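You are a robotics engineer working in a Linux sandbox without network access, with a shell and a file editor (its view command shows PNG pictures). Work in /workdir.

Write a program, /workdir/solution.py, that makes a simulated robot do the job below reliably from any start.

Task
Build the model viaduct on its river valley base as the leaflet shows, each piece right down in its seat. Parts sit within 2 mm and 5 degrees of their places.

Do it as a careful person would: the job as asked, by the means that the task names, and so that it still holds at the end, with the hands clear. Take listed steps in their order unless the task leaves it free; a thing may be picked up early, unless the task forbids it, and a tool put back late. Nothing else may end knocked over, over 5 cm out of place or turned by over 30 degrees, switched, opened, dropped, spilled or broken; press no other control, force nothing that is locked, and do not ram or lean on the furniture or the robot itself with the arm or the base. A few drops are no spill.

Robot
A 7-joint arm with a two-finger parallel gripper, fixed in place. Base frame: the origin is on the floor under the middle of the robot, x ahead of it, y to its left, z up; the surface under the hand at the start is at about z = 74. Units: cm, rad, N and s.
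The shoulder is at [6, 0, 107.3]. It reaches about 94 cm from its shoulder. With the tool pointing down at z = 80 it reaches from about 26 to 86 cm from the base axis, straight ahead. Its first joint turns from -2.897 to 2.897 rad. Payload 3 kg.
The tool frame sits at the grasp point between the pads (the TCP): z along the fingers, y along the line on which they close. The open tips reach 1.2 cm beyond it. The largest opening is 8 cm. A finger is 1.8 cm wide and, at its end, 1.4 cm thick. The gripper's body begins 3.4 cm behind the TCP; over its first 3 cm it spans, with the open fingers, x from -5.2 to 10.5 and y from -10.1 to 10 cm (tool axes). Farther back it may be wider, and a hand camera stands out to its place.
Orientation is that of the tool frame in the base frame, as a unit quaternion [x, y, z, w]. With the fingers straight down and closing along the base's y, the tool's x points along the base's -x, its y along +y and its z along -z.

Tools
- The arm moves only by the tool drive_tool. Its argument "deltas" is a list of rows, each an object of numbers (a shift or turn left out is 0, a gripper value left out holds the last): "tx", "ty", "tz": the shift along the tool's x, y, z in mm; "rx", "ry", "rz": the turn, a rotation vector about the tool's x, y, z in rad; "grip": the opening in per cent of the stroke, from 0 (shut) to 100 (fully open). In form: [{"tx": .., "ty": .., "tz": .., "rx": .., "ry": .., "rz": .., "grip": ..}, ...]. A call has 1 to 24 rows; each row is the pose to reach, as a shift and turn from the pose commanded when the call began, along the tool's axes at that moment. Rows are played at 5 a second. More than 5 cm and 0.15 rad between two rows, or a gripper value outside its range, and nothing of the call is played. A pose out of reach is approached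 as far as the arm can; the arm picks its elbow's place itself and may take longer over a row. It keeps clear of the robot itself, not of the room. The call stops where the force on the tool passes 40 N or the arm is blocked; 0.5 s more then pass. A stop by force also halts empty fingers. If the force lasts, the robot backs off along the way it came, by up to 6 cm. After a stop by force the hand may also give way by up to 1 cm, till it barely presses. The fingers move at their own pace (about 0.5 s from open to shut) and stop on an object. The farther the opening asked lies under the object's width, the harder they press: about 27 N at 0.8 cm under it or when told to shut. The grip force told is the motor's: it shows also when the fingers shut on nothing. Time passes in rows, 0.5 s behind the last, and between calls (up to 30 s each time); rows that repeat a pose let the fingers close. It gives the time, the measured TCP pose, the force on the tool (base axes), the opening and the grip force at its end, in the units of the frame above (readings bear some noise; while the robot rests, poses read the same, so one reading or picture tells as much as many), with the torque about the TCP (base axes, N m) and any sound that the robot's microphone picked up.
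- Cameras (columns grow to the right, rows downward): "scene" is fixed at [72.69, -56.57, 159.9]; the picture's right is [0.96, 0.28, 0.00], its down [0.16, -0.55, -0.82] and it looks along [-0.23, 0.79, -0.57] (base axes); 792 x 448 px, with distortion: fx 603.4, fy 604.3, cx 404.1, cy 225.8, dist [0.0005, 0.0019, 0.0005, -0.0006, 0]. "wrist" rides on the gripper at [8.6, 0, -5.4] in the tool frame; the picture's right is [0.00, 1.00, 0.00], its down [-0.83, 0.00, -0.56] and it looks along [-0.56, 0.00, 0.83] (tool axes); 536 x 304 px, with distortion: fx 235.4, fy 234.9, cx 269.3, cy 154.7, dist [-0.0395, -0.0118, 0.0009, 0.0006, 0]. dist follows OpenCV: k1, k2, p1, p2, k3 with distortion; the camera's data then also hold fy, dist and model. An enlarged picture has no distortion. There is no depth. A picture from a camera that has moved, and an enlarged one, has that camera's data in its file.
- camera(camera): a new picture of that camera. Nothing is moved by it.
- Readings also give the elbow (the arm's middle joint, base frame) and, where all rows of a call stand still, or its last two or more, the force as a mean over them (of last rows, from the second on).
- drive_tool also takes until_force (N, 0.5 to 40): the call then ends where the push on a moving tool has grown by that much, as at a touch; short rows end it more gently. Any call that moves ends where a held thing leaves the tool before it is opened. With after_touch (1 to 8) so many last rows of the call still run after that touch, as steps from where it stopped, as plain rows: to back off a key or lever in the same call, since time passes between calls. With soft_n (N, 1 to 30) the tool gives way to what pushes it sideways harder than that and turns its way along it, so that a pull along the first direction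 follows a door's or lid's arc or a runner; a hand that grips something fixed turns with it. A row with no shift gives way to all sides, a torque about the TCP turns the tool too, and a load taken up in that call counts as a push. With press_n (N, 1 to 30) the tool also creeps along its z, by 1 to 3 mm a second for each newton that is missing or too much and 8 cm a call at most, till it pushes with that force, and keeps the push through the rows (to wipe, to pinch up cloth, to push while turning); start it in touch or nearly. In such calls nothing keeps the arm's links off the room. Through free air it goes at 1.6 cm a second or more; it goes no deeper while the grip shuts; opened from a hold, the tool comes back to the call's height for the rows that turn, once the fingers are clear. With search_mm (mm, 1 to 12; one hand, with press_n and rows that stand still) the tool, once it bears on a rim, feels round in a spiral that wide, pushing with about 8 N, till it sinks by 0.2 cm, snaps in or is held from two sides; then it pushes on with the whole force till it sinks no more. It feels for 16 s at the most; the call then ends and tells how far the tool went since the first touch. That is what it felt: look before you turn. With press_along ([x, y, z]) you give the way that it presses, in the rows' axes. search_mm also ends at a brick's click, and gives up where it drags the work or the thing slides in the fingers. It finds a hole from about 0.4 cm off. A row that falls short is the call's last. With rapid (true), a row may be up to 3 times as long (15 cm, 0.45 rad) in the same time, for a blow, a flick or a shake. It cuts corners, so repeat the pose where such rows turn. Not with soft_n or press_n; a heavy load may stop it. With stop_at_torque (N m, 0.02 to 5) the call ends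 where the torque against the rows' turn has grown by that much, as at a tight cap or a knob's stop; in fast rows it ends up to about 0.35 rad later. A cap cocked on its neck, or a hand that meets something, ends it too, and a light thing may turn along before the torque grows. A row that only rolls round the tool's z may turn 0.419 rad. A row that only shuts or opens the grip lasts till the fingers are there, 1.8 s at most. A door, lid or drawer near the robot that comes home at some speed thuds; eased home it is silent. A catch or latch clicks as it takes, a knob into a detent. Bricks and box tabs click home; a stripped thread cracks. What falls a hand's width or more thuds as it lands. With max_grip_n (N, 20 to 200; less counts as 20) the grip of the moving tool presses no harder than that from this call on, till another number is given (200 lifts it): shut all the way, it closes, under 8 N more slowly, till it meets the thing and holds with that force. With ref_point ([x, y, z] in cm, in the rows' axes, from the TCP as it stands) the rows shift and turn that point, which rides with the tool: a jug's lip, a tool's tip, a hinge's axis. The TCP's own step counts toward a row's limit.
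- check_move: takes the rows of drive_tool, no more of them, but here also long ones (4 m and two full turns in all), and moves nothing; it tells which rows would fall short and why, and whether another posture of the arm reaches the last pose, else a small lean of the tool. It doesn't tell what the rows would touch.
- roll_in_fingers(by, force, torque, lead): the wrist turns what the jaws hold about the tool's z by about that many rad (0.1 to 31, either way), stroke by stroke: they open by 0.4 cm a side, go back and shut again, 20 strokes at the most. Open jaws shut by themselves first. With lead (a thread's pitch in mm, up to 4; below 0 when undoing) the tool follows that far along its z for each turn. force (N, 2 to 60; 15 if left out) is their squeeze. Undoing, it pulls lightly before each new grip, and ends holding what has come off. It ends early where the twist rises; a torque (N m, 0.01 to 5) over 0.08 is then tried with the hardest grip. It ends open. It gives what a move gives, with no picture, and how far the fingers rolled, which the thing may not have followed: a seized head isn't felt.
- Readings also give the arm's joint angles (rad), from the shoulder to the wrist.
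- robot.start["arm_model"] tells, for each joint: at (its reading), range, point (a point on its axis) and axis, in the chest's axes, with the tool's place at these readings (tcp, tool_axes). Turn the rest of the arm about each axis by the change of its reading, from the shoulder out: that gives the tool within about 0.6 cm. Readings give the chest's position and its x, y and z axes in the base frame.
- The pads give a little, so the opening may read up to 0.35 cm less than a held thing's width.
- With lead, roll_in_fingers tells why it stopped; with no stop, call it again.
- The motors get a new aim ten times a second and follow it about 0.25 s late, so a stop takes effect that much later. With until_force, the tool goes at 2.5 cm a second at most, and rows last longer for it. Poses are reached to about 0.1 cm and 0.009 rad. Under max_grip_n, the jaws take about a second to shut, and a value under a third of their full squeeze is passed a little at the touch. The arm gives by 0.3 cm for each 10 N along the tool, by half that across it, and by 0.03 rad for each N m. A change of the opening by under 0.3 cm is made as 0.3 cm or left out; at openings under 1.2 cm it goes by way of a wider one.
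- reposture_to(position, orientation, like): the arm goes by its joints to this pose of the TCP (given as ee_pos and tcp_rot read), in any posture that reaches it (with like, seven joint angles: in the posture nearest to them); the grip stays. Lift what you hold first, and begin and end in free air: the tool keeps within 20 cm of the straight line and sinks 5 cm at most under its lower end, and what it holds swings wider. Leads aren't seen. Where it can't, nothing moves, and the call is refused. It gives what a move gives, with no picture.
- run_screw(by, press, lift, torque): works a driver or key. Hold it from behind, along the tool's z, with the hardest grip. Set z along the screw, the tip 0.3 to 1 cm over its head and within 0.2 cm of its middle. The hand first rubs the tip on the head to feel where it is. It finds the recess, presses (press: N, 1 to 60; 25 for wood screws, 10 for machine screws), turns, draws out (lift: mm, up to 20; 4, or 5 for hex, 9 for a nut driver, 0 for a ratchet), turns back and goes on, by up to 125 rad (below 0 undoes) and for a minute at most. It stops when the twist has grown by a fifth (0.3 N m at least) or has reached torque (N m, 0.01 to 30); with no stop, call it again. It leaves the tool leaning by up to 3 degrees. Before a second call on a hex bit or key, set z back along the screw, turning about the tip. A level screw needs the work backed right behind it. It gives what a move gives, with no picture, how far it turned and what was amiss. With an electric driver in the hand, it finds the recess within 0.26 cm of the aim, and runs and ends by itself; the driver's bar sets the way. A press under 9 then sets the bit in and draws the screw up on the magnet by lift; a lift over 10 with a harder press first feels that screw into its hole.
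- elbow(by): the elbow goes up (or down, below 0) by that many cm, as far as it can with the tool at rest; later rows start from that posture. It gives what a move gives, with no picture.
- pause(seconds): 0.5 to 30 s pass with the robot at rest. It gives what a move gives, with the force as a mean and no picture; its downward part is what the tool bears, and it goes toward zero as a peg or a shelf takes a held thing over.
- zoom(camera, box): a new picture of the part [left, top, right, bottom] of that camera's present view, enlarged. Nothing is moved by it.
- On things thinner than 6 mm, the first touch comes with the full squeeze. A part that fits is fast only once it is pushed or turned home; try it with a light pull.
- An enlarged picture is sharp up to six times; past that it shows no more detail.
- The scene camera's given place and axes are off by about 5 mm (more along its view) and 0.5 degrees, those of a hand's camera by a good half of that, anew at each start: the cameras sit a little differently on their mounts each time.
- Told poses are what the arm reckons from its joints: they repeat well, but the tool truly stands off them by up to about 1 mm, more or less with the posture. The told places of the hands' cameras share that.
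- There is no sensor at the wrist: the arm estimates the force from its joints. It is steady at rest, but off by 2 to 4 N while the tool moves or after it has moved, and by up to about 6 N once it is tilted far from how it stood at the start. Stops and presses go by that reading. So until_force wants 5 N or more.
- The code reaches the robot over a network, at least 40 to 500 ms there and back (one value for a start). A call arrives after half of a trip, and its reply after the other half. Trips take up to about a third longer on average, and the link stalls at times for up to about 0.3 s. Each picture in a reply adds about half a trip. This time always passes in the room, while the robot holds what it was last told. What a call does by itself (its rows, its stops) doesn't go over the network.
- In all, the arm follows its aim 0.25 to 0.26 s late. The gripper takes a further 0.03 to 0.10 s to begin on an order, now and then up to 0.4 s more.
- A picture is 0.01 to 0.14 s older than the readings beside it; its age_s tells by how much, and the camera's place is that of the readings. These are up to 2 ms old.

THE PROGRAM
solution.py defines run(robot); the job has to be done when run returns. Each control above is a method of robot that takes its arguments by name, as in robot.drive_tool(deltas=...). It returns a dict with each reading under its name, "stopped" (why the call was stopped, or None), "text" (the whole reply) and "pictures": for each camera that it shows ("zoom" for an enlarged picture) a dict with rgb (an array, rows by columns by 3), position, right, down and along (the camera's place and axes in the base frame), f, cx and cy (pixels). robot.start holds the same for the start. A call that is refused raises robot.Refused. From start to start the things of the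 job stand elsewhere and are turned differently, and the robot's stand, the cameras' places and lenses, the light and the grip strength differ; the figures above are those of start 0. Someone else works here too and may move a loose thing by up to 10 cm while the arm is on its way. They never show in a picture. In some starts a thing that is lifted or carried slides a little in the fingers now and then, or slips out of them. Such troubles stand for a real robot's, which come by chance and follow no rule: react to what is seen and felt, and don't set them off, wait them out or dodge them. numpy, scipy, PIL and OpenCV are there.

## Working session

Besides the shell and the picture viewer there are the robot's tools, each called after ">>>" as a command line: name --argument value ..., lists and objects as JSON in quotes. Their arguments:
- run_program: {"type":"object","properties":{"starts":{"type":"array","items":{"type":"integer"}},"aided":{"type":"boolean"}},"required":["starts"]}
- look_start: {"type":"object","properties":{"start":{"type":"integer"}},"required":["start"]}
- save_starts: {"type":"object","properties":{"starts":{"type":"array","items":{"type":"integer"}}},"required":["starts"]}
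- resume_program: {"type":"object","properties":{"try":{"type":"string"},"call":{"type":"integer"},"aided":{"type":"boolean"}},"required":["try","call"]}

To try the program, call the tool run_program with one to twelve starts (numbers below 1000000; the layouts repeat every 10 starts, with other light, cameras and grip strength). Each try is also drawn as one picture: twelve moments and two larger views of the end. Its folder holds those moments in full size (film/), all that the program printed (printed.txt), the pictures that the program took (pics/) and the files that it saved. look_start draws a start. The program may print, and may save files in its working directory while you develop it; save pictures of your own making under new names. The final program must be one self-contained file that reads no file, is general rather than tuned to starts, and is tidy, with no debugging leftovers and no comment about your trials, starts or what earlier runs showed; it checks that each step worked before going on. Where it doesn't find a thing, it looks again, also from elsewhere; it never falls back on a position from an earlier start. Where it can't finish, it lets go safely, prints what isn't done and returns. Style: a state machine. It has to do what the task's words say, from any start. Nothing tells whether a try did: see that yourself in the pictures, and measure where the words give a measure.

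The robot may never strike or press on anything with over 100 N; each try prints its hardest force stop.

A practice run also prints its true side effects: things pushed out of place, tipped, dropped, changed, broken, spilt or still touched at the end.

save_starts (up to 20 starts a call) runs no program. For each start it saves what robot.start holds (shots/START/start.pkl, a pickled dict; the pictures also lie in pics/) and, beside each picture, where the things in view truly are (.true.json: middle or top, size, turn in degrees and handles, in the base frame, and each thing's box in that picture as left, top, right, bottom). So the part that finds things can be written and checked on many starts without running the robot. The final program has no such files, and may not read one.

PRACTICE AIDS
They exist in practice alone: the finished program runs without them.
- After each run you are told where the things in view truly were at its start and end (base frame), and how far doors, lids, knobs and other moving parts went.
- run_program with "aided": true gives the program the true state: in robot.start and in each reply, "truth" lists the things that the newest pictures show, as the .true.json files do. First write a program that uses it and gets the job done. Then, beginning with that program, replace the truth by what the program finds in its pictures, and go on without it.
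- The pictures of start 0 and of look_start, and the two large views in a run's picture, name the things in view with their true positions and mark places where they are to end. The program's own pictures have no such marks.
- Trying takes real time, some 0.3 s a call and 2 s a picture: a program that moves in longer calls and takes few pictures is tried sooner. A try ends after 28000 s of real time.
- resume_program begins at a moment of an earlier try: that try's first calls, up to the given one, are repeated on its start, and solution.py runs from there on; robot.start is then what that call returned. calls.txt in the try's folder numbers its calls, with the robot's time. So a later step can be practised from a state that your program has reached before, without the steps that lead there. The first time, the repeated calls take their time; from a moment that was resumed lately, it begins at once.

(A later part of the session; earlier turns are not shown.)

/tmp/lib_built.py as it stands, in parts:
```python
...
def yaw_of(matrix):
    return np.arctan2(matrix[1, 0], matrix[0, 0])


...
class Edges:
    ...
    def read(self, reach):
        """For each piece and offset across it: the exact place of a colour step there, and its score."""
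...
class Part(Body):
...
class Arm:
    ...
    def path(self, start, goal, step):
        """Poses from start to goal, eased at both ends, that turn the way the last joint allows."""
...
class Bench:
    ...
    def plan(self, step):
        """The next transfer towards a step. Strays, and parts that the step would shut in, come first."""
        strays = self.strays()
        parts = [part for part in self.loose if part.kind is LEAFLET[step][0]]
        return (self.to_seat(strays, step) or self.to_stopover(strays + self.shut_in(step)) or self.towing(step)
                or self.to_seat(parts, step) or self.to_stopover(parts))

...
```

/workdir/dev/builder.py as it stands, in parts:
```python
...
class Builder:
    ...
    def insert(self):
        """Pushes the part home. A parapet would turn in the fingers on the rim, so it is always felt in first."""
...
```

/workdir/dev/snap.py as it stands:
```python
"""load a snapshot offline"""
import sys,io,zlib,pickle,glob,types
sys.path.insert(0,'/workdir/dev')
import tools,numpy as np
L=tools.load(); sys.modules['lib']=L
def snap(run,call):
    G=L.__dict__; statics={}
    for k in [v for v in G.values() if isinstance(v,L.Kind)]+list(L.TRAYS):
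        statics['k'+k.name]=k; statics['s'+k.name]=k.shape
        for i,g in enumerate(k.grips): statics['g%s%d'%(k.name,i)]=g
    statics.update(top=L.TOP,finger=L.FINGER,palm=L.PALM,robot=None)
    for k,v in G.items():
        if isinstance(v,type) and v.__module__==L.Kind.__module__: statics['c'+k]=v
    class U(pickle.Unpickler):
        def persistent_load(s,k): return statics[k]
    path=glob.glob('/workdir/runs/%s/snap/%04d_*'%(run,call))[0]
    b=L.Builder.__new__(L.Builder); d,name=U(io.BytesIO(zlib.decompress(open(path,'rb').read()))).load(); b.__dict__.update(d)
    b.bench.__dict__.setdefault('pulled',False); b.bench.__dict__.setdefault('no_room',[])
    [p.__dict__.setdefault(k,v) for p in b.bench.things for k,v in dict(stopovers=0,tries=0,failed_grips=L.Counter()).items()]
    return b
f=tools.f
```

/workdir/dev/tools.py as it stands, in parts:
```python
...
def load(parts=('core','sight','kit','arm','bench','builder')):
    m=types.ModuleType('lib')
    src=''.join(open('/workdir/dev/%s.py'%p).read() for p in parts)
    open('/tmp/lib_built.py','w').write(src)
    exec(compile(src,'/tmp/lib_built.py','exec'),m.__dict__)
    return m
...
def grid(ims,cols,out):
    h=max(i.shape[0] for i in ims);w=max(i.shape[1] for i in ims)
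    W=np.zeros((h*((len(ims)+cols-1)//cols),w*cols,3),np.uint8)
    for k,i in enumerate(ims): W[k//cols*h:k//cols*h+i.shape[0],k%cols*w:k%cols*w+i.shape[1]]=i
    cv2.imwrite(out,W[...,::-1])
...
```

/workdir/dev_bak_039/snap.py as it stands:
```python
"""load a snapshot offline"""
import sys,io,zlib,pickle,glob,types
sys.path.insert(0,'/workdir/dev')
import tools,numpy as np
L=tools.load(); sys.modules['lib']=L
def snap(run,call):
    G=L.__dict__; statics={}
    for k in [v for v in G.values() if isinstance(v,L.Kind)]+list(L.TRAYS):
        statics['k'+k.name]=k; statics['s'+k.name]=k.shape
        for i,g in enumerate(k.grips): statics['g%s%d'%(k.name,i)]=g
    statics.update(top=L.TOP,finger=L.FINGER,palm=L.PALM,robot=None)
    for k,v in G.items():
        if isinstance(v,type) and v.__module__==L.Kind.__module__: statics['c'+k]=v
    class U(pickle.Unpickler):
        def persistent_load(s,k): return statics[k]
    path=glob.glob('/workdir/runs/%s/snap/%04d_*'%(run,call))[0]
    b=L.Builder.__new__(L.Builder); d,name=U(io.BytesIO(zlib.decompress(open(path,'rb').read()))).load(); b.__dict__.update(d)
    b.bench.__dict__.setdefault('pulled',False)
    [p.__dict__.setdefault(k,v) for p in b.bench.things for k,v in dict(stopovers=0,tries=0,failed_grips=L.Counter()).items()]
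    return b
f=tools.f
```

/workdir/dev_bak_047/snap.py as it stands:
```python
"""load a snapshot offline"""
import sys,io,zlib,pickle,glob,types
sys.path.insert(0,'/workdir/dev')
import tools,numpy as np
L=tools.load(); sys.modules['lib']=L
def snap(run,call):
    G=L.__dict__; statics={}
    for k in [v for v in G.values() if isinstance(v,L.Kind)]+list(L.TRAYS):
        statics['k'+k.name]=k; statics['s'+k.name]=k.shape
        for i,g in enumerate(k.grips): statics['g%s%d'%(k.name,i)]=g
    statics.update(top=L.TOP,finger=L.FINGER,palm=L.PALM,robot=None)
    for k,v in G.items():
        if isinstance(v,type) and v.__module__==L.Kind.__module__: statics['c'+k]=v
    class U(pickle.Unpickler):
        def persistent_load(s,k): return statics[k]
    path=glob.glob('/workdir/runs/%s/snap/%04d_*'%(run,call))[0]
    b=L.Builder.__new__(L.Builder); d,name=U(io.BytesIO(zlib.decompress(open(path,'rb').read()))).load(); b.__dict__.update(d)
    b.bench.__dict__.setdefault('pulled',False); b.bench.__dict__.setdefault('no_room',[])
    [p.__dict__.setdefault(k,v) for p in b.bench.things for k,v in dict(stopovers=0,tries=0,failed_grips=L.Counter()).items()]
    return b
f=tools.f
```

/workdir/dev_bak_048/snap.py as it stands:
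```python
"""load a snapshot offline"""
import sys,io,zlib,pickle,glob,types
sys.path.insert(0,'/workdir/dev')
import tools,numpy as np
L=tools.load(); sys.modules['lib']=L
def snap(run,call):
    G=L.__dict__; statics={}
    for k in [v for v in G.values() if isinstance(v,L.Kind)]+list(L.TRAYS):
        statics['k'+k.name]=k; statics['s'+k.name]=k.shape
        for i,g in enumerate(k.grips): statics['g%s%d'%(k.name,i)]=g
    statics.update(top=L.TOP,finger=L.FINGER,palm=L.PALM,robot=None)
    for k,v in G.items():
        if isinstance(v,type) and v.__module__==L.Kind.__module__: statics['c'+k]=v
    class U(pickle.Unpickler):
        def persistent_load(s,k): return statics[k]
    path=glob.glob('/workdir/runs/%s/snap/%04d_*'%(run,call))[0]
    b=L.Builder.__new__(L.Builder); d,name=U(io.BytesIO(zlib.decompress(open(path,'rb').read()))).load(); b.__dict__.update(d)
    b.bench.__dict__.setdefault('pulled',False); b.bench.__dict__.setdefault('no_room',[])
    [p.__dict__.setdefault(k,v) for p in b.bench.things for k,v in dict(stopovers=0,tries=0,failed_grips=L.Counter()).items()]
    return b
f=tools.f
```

```bash
cd /workdir; grep -n "SETBACK\|DROPPED" runs/052_start100/log.txt | head; python3 dev/q.py 052_start100 "abutment slipped" 90 | cut -c1-230
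```

```text
131:DROPPED pier row 14 of 19 [45.2 60.4 84.8]
132:!! SETBACK the pier slipped out
161:!! SETBACK the part keeps moving
299:DROPPED abutment row 12 of 18 [ 58.   45.9 100.4]
300:!! SETBACK the abutment slipped out
414:!! SETBACK the way is blocked
423:!! SETBACK the way is blocked
432:!! SETBACK the way is blocked
!! SETBACK the abutment slipped out
SEEK b4 
   #125 n=1  -> [57.96 45.93 100.44] yaw128.3 lean0.1 F[0.5 0.7 2.0] gap0/17  
   #126 n=2  -> [57.96 45.93 100.44] yaw128.3 lean0.1 F[0.2 0.7 2.0] gap8.02/0  
   #127 n=10  -> [48.85 47.99 95.90] yaw166.6 lean0.1 F[-1.3 -0.3 0.7] gap8.02/0  
   #129 n=20  -> [57.41 36.59 95.98] yaw-93.4 lean0.3 F[-2.1 0.3 1.5] gap8.02/0  
   #131 n=18  -> [67.30 45.36 96.01] yaw-3.4 lean0.1 F[-0.7 -2.2 1.9] gap8.02/0  
   L082 abutment q=0.05 d=[0.02 -0.26 -0.02] r=[0.0 0.0 -0.2] (+6, best 0.12 after d=[0.36 0.10 -0.47] r=[-0.5 4.9 -0.1])
   S089
   search abutment spots=0 views=3: 
SELECT b4 
SEEK b4 
   #133 n=1  -> [67.34 45.41 97.96] yaw-3.4 lean0.1 F[0.7 -0.7 1.3] gap8.02/0  
   #134 n=2  -> [67.34 45.42 97.97] yaw-3.4 lean0.1 F[0.5 -1.0 1.6] gap8.02/0  
   #135 n=6  -> [73.32 38.65 99.03] yaw16.8 lean0.3 F[-1.2 -1.0 0.9] gap8.02/0  
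   #137 n=16  -> [72.81 28.14 98.98] yaw-58.2 lean0.4 F[-1.2 -0.4 2.4] gap8.02/0  
   #139 n=18  -> [57.01 31.71 99.02] yaw-147.8 lean0.4 F[-0.5 0.3 -0.2] gap8.02/0  
   #141 n=17  -> [58.97 46.30 98.99] yaw132.0 lean0.2 F[-0.5 -0.8 0.2] gap8.02/0  
   L090 parapet q=0.70 d=[-0.01 -0.09 0.03] r=[-0.0 0.0 -0.1]
   L091 abutment q=0.02 d=[0 -0.01 0.01] r=[0.2 0.1 0.0] (+3, best 0.16 after d=[0.04 -0.03 -0.06] r=[0.5 0.6 0.1])
   S095
   search abutment spots=0 views=4: [68.90 35.86 76.23]-99.6TILT90
SELECT b4 
   LOOSE abutmen[74.5 31.2 76.9] lie4 up0
SEEK b4 
   #143 n=1  -> [58.98 46.27 99.01] yaw132.1 lean0.2 F[-0.7 -0.8 0.0] gap8.02/0  
   #144 n=2  -> [58.98 46.27 99.01] yaw132.1 lean0.2 F[-0.6 -0.7 0.2] gap8.02/0  
   #145 n=7  -> [53.91 32.34 98.90] yaw149.8 lean0.3 F[0.3 1.0 0.0] gap8.02/0  
   #147 n=20  -> [59.86 15.89 98.97] yaw-110.1 lean0.1 F[-1.5 0.1 1.0] gap8.02/0  
   #149 n=18  -> [74.61 22.67 98.95] yaw-20.4 lean0.3 F[-0.9 -0.2 0.9] gap8.02/0  
   L096 hut q=0.69 d=[-0.01 -0.01 -0] r=[-0.0 -0.0 0.1] (+1, best 0.71)
   L098 abutment q=0.75 d=[-0.01 -0.04 -0.01] r=[-0.0 -0.0 0.0] (+4, best 0.75)
   S103
   search abutment spots=0 views=3: 
SELECT b4 
   LOOSE abutmen[74.4 31.1 76.9] lie4 up0
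SEEK b4 
   #151 n=2  -> [74.54 22.69 102.98] yaw-20.4 lean0.3 F[0.7 -0.4 1.4] gap8.02/0  
   #152 n=2  -> [74.56 22.69 102.99] yaw-20.4 lean0.2 F[0.3 -0.3 1.9] gap8.02/0  
   #153 n=16  -> [51.38 61.64 103.94] yaw41.1 lean0.0 F[1.1 -0.8 2.4] gap8.02/0  
   #155 n=16  -> [57.61 50.47 104.01] yaw-34.0 lean0.2 F[0.1 1.6 1.2] gap8.02/0  
   #157 n=18  -> [37.07 46.32 104.00] yaw-123.5 lean0.3 F[-0.5 -0.5 0.4] gap8.02/0  
   #159 n=16  -> [31.74 64.57 103.96] yaw156.2 lean0.2 F[-1.0 0.2 1.2] gap8.02/0  
   L104 track q=0.77 d=[0 -0.02 -0.01] r=[-0.0 0.0 0.0]
   L105 parapet q=0.77 d=[0 -0.02 -0] r=[-0.0 0.0 -0.0] (+2, best 0.77)
   L108 abutment q=0.01 d=[0 -0.02 0.01] r=[0.3 0.0 0.0] (+3, best 0.06)
   S112
   search abutment spots=0 views=4: [62.77 42.93 75.54]-53.7TILT59
SELECT b4 
   LOOSE abutmen[74.4 31.1 76.9] lie4 up0 abutmen[66.5 38.3 79.8] lie4 up31
APPROACH b4 abutment step None at [68.86 35.83 76.28] lean 70 open [6.8 6.8]
   #161 n=24  -> [73.60 31.82 90.64] yaw140.0 lean19.6 F[-2.0 -1.3 -0.1] gap6.80/0  
   #162 n=2  -> [73.58 31.84 87.26] yaw140.0 lean19.6 F[-0.7 1.4 -0.2] gap6.80/0  
   L113 abutment q=0.90 d=[0.02 0.07 -0.01] r=[-0.0 0.0 -0.2] (+4, best 0.90)
GRASP b4 
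   #164 n=21 uf8 -> [73.63 31.90 77.27] yaw139.6 lean20.1 F[-2.4 -0.7 1.6] gap6.80/0  
   #165 n=2  -> [73.64 31.89 77.28] yaw139.6 lean19.9 F[-2.3 -0.8 1.7] gap5.02/22  
   L118 abutment q=0.73 d=[-0.01 0 -0.02] r=[0.2 -0.1 -0.1]
CARRY b4 
   #167 n=3  -> [73.68 31.90 78.76] yaw139.7 lean19.9 F[-0.9 -1.1 -2.0] gap5.02/22  
   #168 n=19  -> [58.83 23.32 81.95] yaw-158.9 lean19.7 F[1.4 -4.0 27.0] gap5.28/22  
   #169 n=12  -> [58.19 23.49 81.77] yaw-158.1 lean19.7 F[-1.6 1.3 2.8] gap5.05/22 STOP row 12: the force on the tool passed its limit 
!! SETBACK the way is blocked
CARRY b4 
   #170 n=3  -> [58.15 23.50 83.15] yaw-158.2 lean19.8 F[-0.9 -1.4 -1.5] gap5.05/22  
   #171 n=4  -> [58.59 22.90 81.78] yaw-158.5 lean20.0 F[-6.8 -13.2 30.6] gap5.05/22  
   #172 n=12  -> [57.98 23.64 81.97] yaw-159.4 lean20.8 F[-1.1 0.6 0.8] gap5.05/22 STOP row 12: the force on the tool passed its limit 
!! SETBACK the way is blocked
CARRY b4 
   #173 n=3  -> [57.94 23.63 83.38] yaw-159.3 lean20.8 F[-0.9 -1.6 -2.4] gap5.05/22  
   #174 n=4  -> [58.67 22.96 81.78] yaw-158.3 lean19.2 F[-7.4 -11.9 28.9] gap5.05/22  
   #175 n=12  -> [58.32 23.44 81.84] yaw-158.1 lean20.1 F[-1.0 -0.4 4.1] gap5.05/22 STOP row 12: the force on the tool passed its limit
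!! SETBACK the way is blocked
START_AFRESH b4 
PUT_BACK b4 
CARRY b4 
   #176 n=3  -> [58.24 23.51 83.19] yaw-158.2 lean20.2 F[-1.2 -1.0 -1.8] gap5.05/22  
   #177 n=6  -> [63.81 22.93 90.11] yaw-158.9 lean20.2 F[-1.3 0.0 -0.7] gap5.05/22  
SET_DOWN b4 
   L119 abutment q=0 d=[0 0 -0.01] r=[-0.0 0.0 0.0] (+5, best 0.51 after d=[0.53 -0.05 -1.06] r=[-0.1 -2.4 0.0])
   #179 n=24 uf8 -> [63.73 22.89 79.20] yaw-158.9 lean20.2 F[-1.4 -0.7 -0.8] gap5.05/22  
   #180 n=5 uf8 -> [63.72 22.94 77.50] yaw-158.9 lean20.2 F[-1.7 -0.1 -2.8] gap5.05/22  
   #181 n=10 uf6 -> [63.60 22.93 76.43] yaw-158.9 lean20.3 F[-2.2 -0.5 -2.5] gap5.05/22  
RELEASE b4 
   #182 n=2  -> [63.68 22.96 76.42] yaw-158.9 lean20.3 F[-1.7 -1.3 -0.9] gap6.76/0  
   #183 n=7  -> [63.65 22.92 82.45] yaw-158.9 lean20.2 F[-0.1 0.1 0.7] gap6.76/0  
VERIFY b4 
   L125 abutment q=0.82 d=[-0.15 0.11 0] r=[0.0 0.0 -0.5]
SELECT b4 
   LOOSE abutmen[64.6 23.4 76.9] lie4 up0 abutmen[66.5 38.3 79.8] lie4 up31
```

```bash
cd /workdir; cat runs/052_start100/calls.txt | sed -n 164,180p | cut -c1-250; ls runs/052_start100/pics | grep png | tr '\n' ' ' | cut -c1-1400; python3 - <<'E'
import sys; sys.path.insert(0,'/workdir/dev')
from snap import *
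import glob
print([g[-16:] for g in sorted(glob.glob('/workdir/runs/052_start100/snap/01[5-9]*'))])
b=snap('052_start100',160)
for p in b.bench.things: print(p.kind.name,f(p.middle,1),np.degrees(L.yaw_of(p.pose)).round(), getattr(p,'lie',None))
j=b.bench.plan(4); print(j.goal[:3,3], L.Part(j.part.kind,j.goal).lie,L.Part(j.part.kind,j.goal).middle, (j.goal@j.grip.tool).round(2))
E
```

```text
164 492.4 s drive_tool
165 493.9 s drive_tool
166 494.3 s zoom
167 496.0 s drive_tool
168 501.2 s drive_tool
169 504.6 s drive_tool
170 506.1 s drive_tool
171 507.7 s drive_tool
172 511.0 s drive_tool
173 512.5 s drive_tool
174 514.1 s drive_tool
175 517.5 s drive_tool
176 519.1 s drive_tool
177 521.2 s drive_tool
178 521.6 s zoom
179 528.0 s drive_tool
180 529.8 s drive_tool
000_scene.png 000_wrist.png 001_zoom.png 006_zoom.png 009_zoom.png 012_zoom.png 015_zoom.png 017_zoom.png 020_zoom.png 023_zoom.png 027_zoom.png 031_zoom.png 032_zoom.png 034_zoom.png 035_zoom.png 040_zoom.png 041_zoom.png 044_zoom.png 048_zoom.png 052_zoom.png 053_zoom.png 055_zoom.png 056_zoom.png 061_zoom.png 062_zoom.png 065_zoom.png 068_zoom.png 077_zoom.png 080_zoom.png 082_zoom.png 085_zoom.png 087_zoom.png 090_zoom.png 094_zoom.png 100_zoom.png 101_zoom.png 105_zoom.png 108_zoom.png 111_zoom.png 112_zoom.png 115_zoom.png 116_zoom.png 120_zoom.png 121_zoom.png 124_zoom.png 127_zoom.png 130_zoom.png 131_zoom.png 134_zoom.png 135_zoom.png 139_zoom.png 140_zoom.png 143_zoom.png 146_zoom.png 154_zoom.png 156_zoom.png 159_zoom.png 164_zoom.png 166_zoom.png 168_zoom.png 171_zoom.png 176_zoom.png 178_zoom.png 180_zoom.png 185_zoom.png 187_zoom.png 189_zoom.png 191_zoom.png 195_zoom.png 198_zoom.png 211_zoom.png 217_zoom.png 218_zoom.png 223_zoom.png 225_zoom.png 227_zoom.png 229_zoom.png 231_zoom.png 234_zoom.png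 239_zoom.png 241_zoom.png 243_zoom.png 247_zoom.png 250_zoom.png 254_zoom.png 260_zoom.png 261_zoom.png 265_zoom.png 268_zoom.png 271_zoom.png 278_zoom.png 279_zoom.png 282_zoom.png 285_zoom.png 288_zoom.png 289_zoom.png 291_zoom.png 292_zoom.png 296_zoom.png 297_zoom.png 299_zoom.png 303_zoom.png 307_zoom.png 308_zoom.png 310_zoom.png 311_zoom.png 315_zoom.png 316_zoo
['/0150_select.pkl', '/0160_select.pkl', '/0185_select.pkl', '/0199_select.pkl']
base [45.3 58.7 76.2] -52.0 0
pier footing [43.5 64.1 76.9] -52.0 0
pier footing [50.2 55.7 76.9] -52.0 0
pier [43.5 64.1 80.7] -52.0 0
pier [50.2 55.7 80.7] -52.0 0
masonry tray [63.8 26.7 74.3] 141.0 0
arch tray [13.5 78.8 74.3] 121.0 0
track tray [31.8 45.9 74.6] -45.0 0
hut [62.8 14.8 76.2] 141.0 0
arch [4.5 73.5 77.9] 121.0 0
arch [13.5 78.8 77.9] 120.0 0
arch [22.4 84.1 77.9] 120.0 0
track [29.0 43.1 75.2] -45.0 0
parapet [35.2 49.4 76.0] -45.0 0
parapet [22.8 56.7 76.0] -45.0 0
parapet [25.4 59.2 76.0] -45.0 0
parapet [32.7 46.8 76.0] -45.0 0
parapet [42.6 36.9 76.0] -45.0 0
parapet [45.1 39.4 76.0] -45.0 0
abutment [74.4 31.1 76.9] -41.0 4
abutment [66.5 38.3 79.8] -54.0 4
[52.58326434 21.09433355 76.2861838 ] 4 [59.38407143 23.7276782  76.91671441] [[-0.88 -0.36 -0.32 58.35]
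 [-0.34  0.93 -0.12 23.33]
 [ 0.34 -0.   -0.94 77.3 ]
 [ 0.    0.    0.    1.  ]]
```

```bash
cd /workdir; ls runs/052_start100/film; python3 - <<'E'
import sys; sys.path.insert(0,'/workdir/dev')
import tools,cv2,glob
L=tools.load(); ims=[]
for n,k in ((103,0),(103,1),(119,0),(125,0)):
    g=glob.glob('/workdir/runs/052_start100/dbg/%03d*.pkl'%n)[0]
    import pickle,zlib
    r=pickle.loads(zlib.decompress(open(g,'rb').read()))
    ims.append(r['views'][k]['rgb'].copy())
tools.grid(ims,2,'/tmp/w.png')
E
```

```text
00_0s.png
01_23s.png
02_96s.png
03_126s.png
04_181s.png
05_255s.png
06_333s.png
07_540s.png
08_688s.png
09_850s.png
10_1168s.png
11_1233s.png
```

View /tmp/w.png

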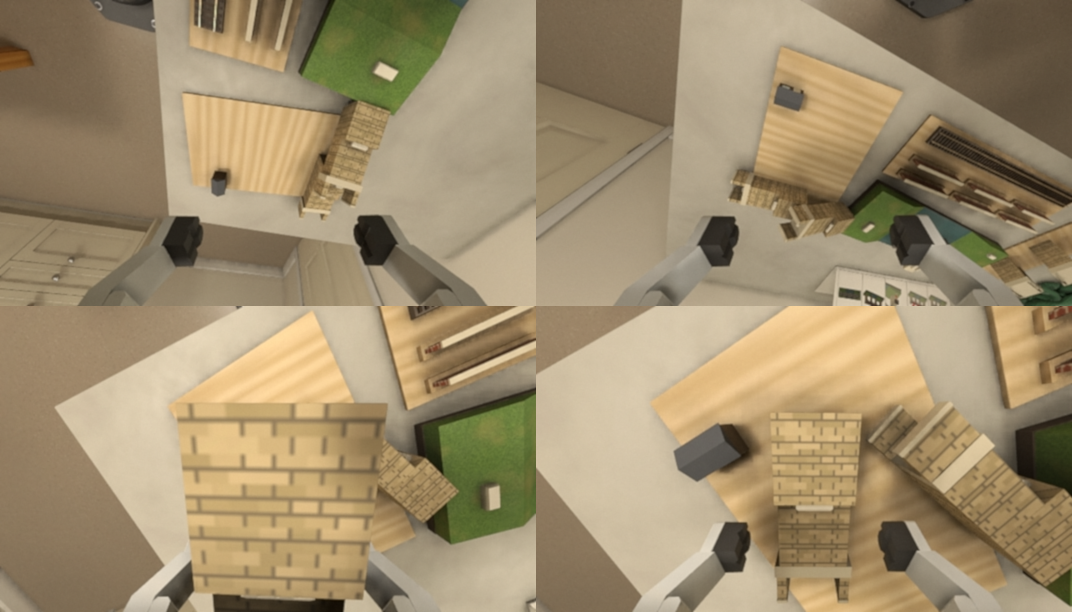

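```bash
cd /workdir; cat /tmp/why.py; python3 /tmp/why.py 052_start109 2>&1 | tail -30; grep -n "SETBACK\|DROPPED\|LOOSE" runs/052_start109/log.txt | head -20
```

```text
import sys,glob,os,time
sys.path.insert(0,'/workdir/dev')
from snap import *
from itertools import islice
for s in sys.argv[1:]:
    run='048_start'+s if s.isdigit() else s
    call=int(sorted(x for x in os.listdir(f'/workdir/runs/{run}/snap') if 'select' in x)[-1][:4])
    b=snap(run,call); B=b.bench; step=B.next_step; kind=L.LEAFLET[step][0]
    print('==',run,call,'step',step,kind.name,'missing',[(k.name,B.missing(k)) for k in L.PIECES if B.missing(k)])
    for p in B.loose:
        if p.kind is kind or p in B.strays():
            print(' ',p.kind.name,f(p.middle,1),'lie',p.lie,'tilt %.0f'%np.degrees(np.arccos(min(1,p.up[2]))),'stopovers',p.stopovers)
            for grips,lie,onward in L.stopover_plans(p.kind,p.lie):
                eff=[g for g in grips if B.effort(p,g)<np.inf]
                ways=list(islice(B.ways_to_take(p,grips,B.others(p)),6))
                pl=list(B.free_places(p,lie))
                t=B.placing(p,ways,lie,onward)
                print('     to lie',lie,'grips',len(grips),'reach',len(eff),'ways',len(ways),'onward',len(onward),'places',len(pl),'OK' if t else '-')
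    t=B.plan(step); print('  plan',t and t.part.kind.name)
== 052_start109 204 step 5 abutment missing []
  abutment [71.9 36.5 76.9] lie 4 tilt 0 stopovers 0
     to lie 0 grips 32 reach 0 ways 0 onward 2 places 340 -
     to lie 4 grips 86 reach 52 ways 0 onward 3 places 17 -
  plan None
285:DROPPED abutment row 9 of 36 [ 60.2  45.6 106.7]
286:!! SETBACK the abutment slipped out
305:   LOOSE abutmen[71.9 36.5 76.9] lie4 up0
307:!! SETBACK no abutment can be taken
310:   LOOSE abutmen[71.9 36.5 76.9] lie4 up0
376:   LOOSE abutmen[72.0 36.5 76.9] lie4 up0
397:   LOOSE abutmen[72.0 36.5 76.9] lie4 up0
399:!! SETBACK no abutment can be taken
402:   LOOSE abutmen[72.0 36.5 76.9] lie4 up0
473:   LOOSE abutmen[72.0 36.5 76.9] lie4 up0
493:   LOOSE abutmen[71.9 36.5 76.9] lie4 up0
495:!! SETBACK no abutment can be taken
498:   LOOSE abutmen[71.9 36.5 76.9] lie4 up0
```

View /workdir/runs/052_start109/film.png

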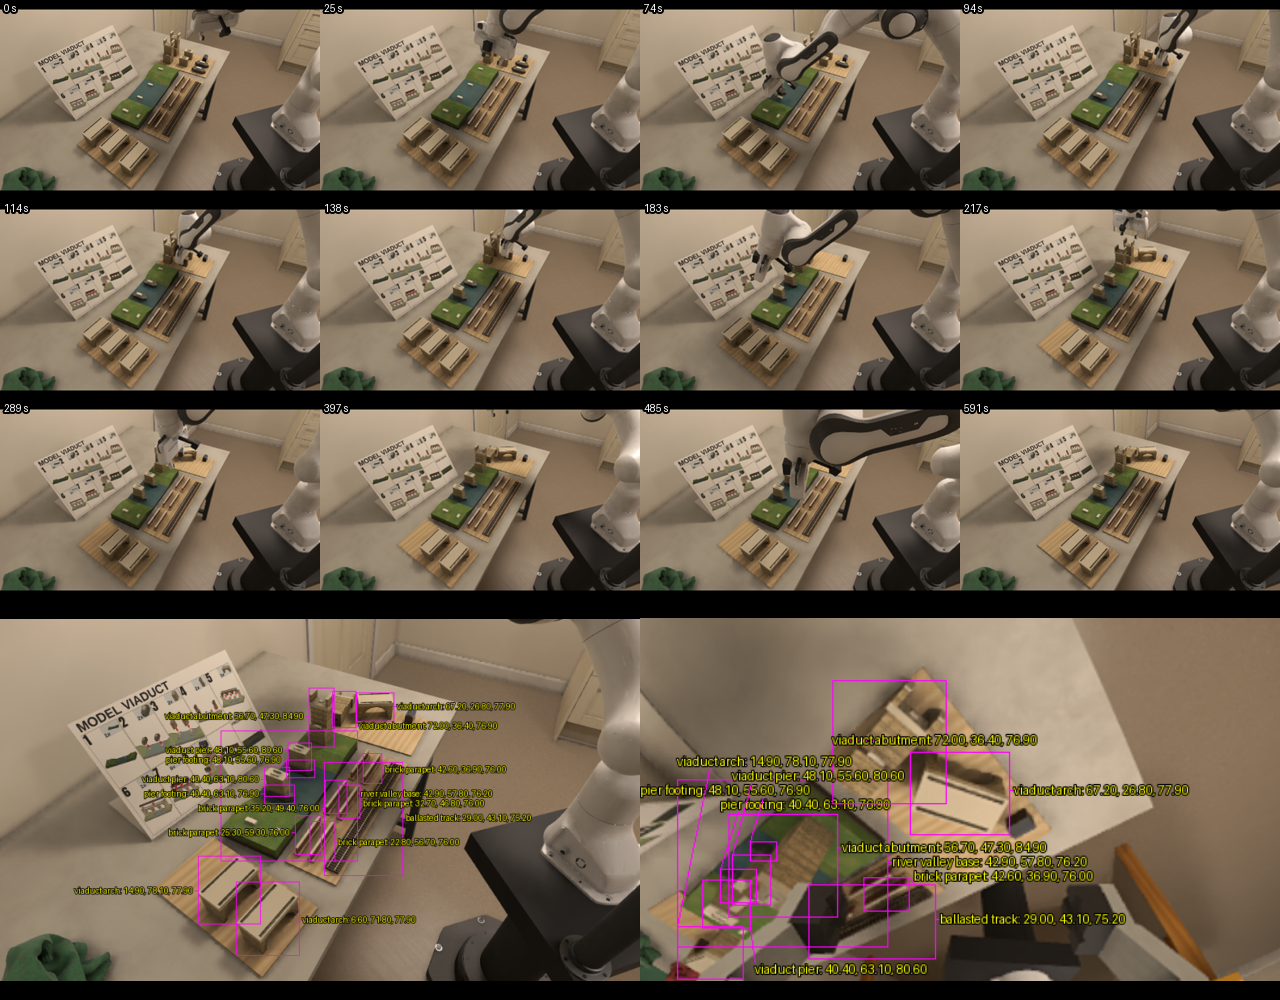

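```bash
cd /workdir; python3 /tmp/why.py 052_start103 052_start101 2>&1 | tail -30; grep -n "SETBACK\|DROPPED\|LOOSE" runs/052_start103/log.txt | head -20; grep -n "SETBACK\|DROPPED\|LOOSE" runs/052_start101/log.txt | head -20; python3 - <<'E'
import cv2,numpy as np
a=cv2.imread('/workdir/runs/052_start103/film.png')[615:985]; b=cv2.imread('/workdir/runs/052_start101/film.png')[615:985]
cv2.imwrite('/tmp/w.png',np.vstack([a,b]))
E
```

```text
== 052_start103 429 step 8 arch missing [('arch', 1), ('hut', 1)]
  parapet [33.8 49.3 75.4] lie 2 tilt 28 stopovers 0
     to lie 0 grips 0 reach 0 ways 0 onward 2 places 1014 -
     to lie 1 grips 4 reach 4 ways 0 onward 3 places 1845 -
     to lie 5 grips 4 reach 4 ways 0 onward 3 places 1844 -
     to lie 2 grips 46 reach 36 ways 0 onward 2 places 844 -
  plan None
== 052_start101 417 step 15 parapet missing []
  parapet [41.8 54.8 75.7] lie 2 tilt 0 stopovers 0
     to lie 0 grips 0 reach 0 ways 0 onward 2 places 1096 -
     to lie 1 grips 4 reach 4 ways 0 onward 3 places 2222 -
     to lie 5 grips 4 reach 4 ways 0 onward 3 places 2221 -
     to lie 2 grips 46 reach 36 ways 0 onward 2 places 821 -
  plan None
327:DROPPED arch row 13 of 17 [ 51.2  53.2 101.1]
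328:!! SETBACK the arch slipped out
383:   LOOSE arch[39.6 49.9 78.1] lie3 up20
411:   LOOSE arch[39.5 49.9 78.1] lie3 up20 parapet[33.2 49.4 75.3] lie2 up21
428:!! SETBACK the arch could not be gripped
430:   LOOSE arch[39.6 49.8 78.1] lie3 up19 parapet[33.2 49.4 75.3] lie2 up21
487:   LOOSE arch[52.3 26.6 77.9] lie3 up0 parapet[33.2 49.4 75.3] lie2 up21
537:   LOOSE arch[62.5 22.9 79.9] lie1 up0 parapet[33.2 49.4 75.3] lie2 up21
571:   LOOSE parapet[33.2 49.4 75.3] lie2 up21
586:!! SETBACK the arch slipped out
613:   LOOSE parapet[33.2 49.4 75.3] lie2 up21 arch[58.2 17.6 78.1] lie3 up2
642:   LOOSE parapet[33.2 49.4 75.3] lie2 up21
666:   LOOSE parapet[33.2 49.4 75.3] lie2 up21
698:   LOOSE parapet[33.3 49.2 75.3] lie2 up21
741:   LOOSE parapet[33.3 49.2 75.3] lie2 up21
777:!! SETBACK the arch does not go down into its seat
812:   LOOSE parapet[33.3 49.2 75.3] lie2 up21
814:!! SETBACK no arch can be taken
817:   LOOSE parapet[33.3 49.2 75.3] lie2 up21
956:   LOOSE parapet[33.9 49.3 75.4] lie2 up28
394:DROPPED arch row 7 of 16 [ 29.2  69.6 101. ]
395:!! SETBACK the arch slipped out
415:   LOOSE arch[26.1 73.6 79.7] lie0 up23
673:DROPPED parapet row 8 of 12 [46.1 60.  97.7]
674:!! SETBACK the parapet slipped out
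694:   LOOSE parapet[41.8 54.8 75.7] lie2 up0
759:   LOOSE parapet[41.8 54.8 75.7] lie2 up0
821:   LOOSE parapet[41.8 54.8 75.7] lie2 up0
882:   LOOSE parapet[41.8 54.8 75.7] lie2 up0
884:!! SETBACK no parapet can be taken
887:   LOOSE parapet[41.8 54.8 75.7] lie2 up0
937:   LOOSE parapet[41.8 54.8 75.7] lie2 up0
939:!! SETBACK no parapet can be taken
942:   LOOSE parapet[41.8 54.8 75.7] lie2 up0
993:   LOOSE parapet[41.8 54.8 75.7] lie2 up0
995:!! SETBACK no parapet can be taken
998:   LOOSE parapet[41.8 54.8 75.7] lie2 up0
```

View /tmp/w.png

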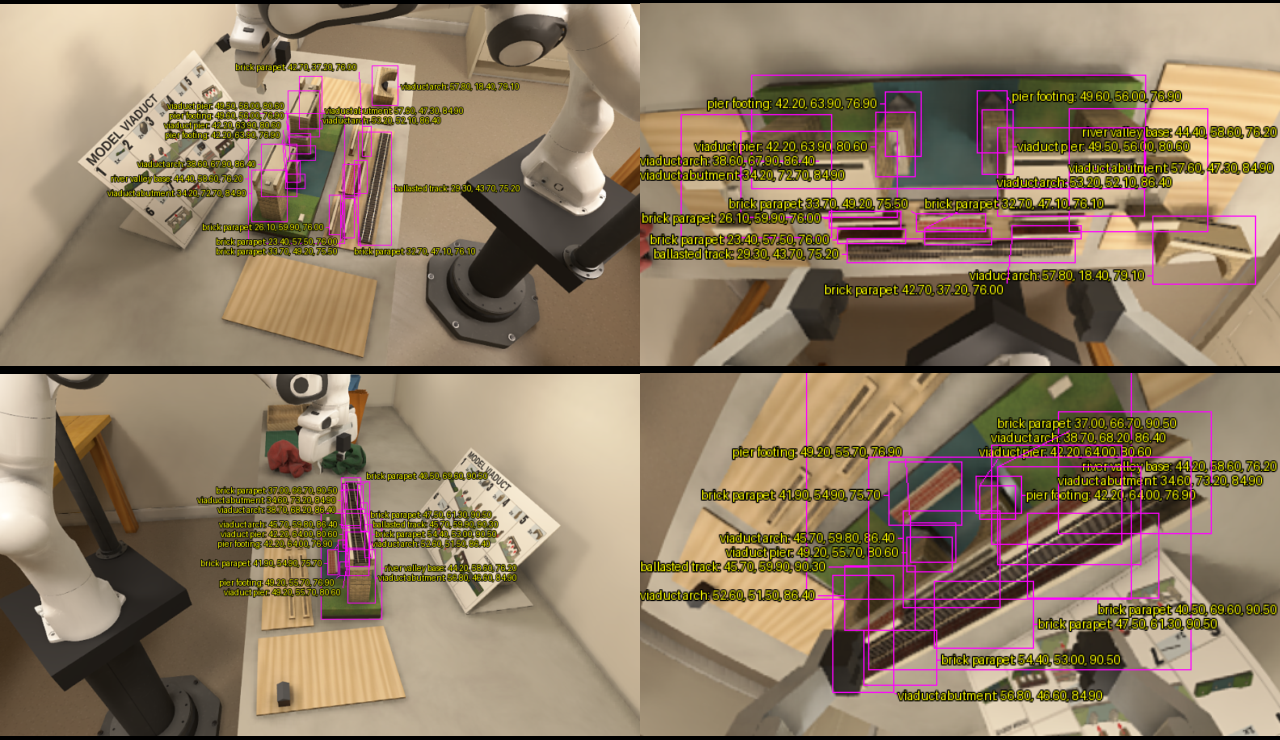

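```bash
cd /workdir; for d in runs/0[2-4]*_start*; do [ -f $d/log.txt ] || continue; if grep -q "STRESS\|DROPPED" $d/log.txt; then continue; fi; s=$(grep "SETBACK" $d/log.txt | sed 's/!! SETBACK //' | grep "slipped\|not where" | head -4 | tr '\n' ';'); first=$(grep -m1 "\[built" $d/log.txt | cut -c1-12); n=$(grep "\[built" $d/log.txt | tail -1 | sed 's/.*built \([0-9]*\).*/\1/'); case "$first" in FIND_BASE*) echo "$(basename $d) b$n $s";; esac; done | awk '{print}' > /tmp/ordinary.txt; wc -l /tmp/ordinary.txt; grep "slipped\|not where" /tmp/ordinary.txt | cut -c1-190
```

```text
50 /tmp/ordinary.txt
021_start44 b17 the abutment slipped out;
025_start40 b17 the arch slipped out;
030_start50 b17 the parapet is not where it was;
030_start51 b1 the pier footing slipped out;
030_start52 b12 the parapet is not where it was;the parapet is not where it was;the parapet is not where it was;
030_start55 b0 the pier footing is not where it was;
030_start56 b8 the pier footing slipped out;the arch slipped out;
030_start57 b15 the parapet is not where it was;
038_start62 b8 the pier footing is not where it was;
038_start67 b8 the abutment slipped out;
038_start68 b8 the pier footing is not where it was;
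038_start69 b8 the abutment slipped out;
039_start70 b16 the arch slipped out;the arch slipped out;the hut slipped out;
039_start71 b17 the hut is not where it was;
039_start75 b17 the hut is not where it was;
039_start76 b17 the pier footing is not where it was;
039_start89 b17 the pier footing slipped out;the pier footing slipped out;
043_start113 b17 the pier footing slipped out;
```

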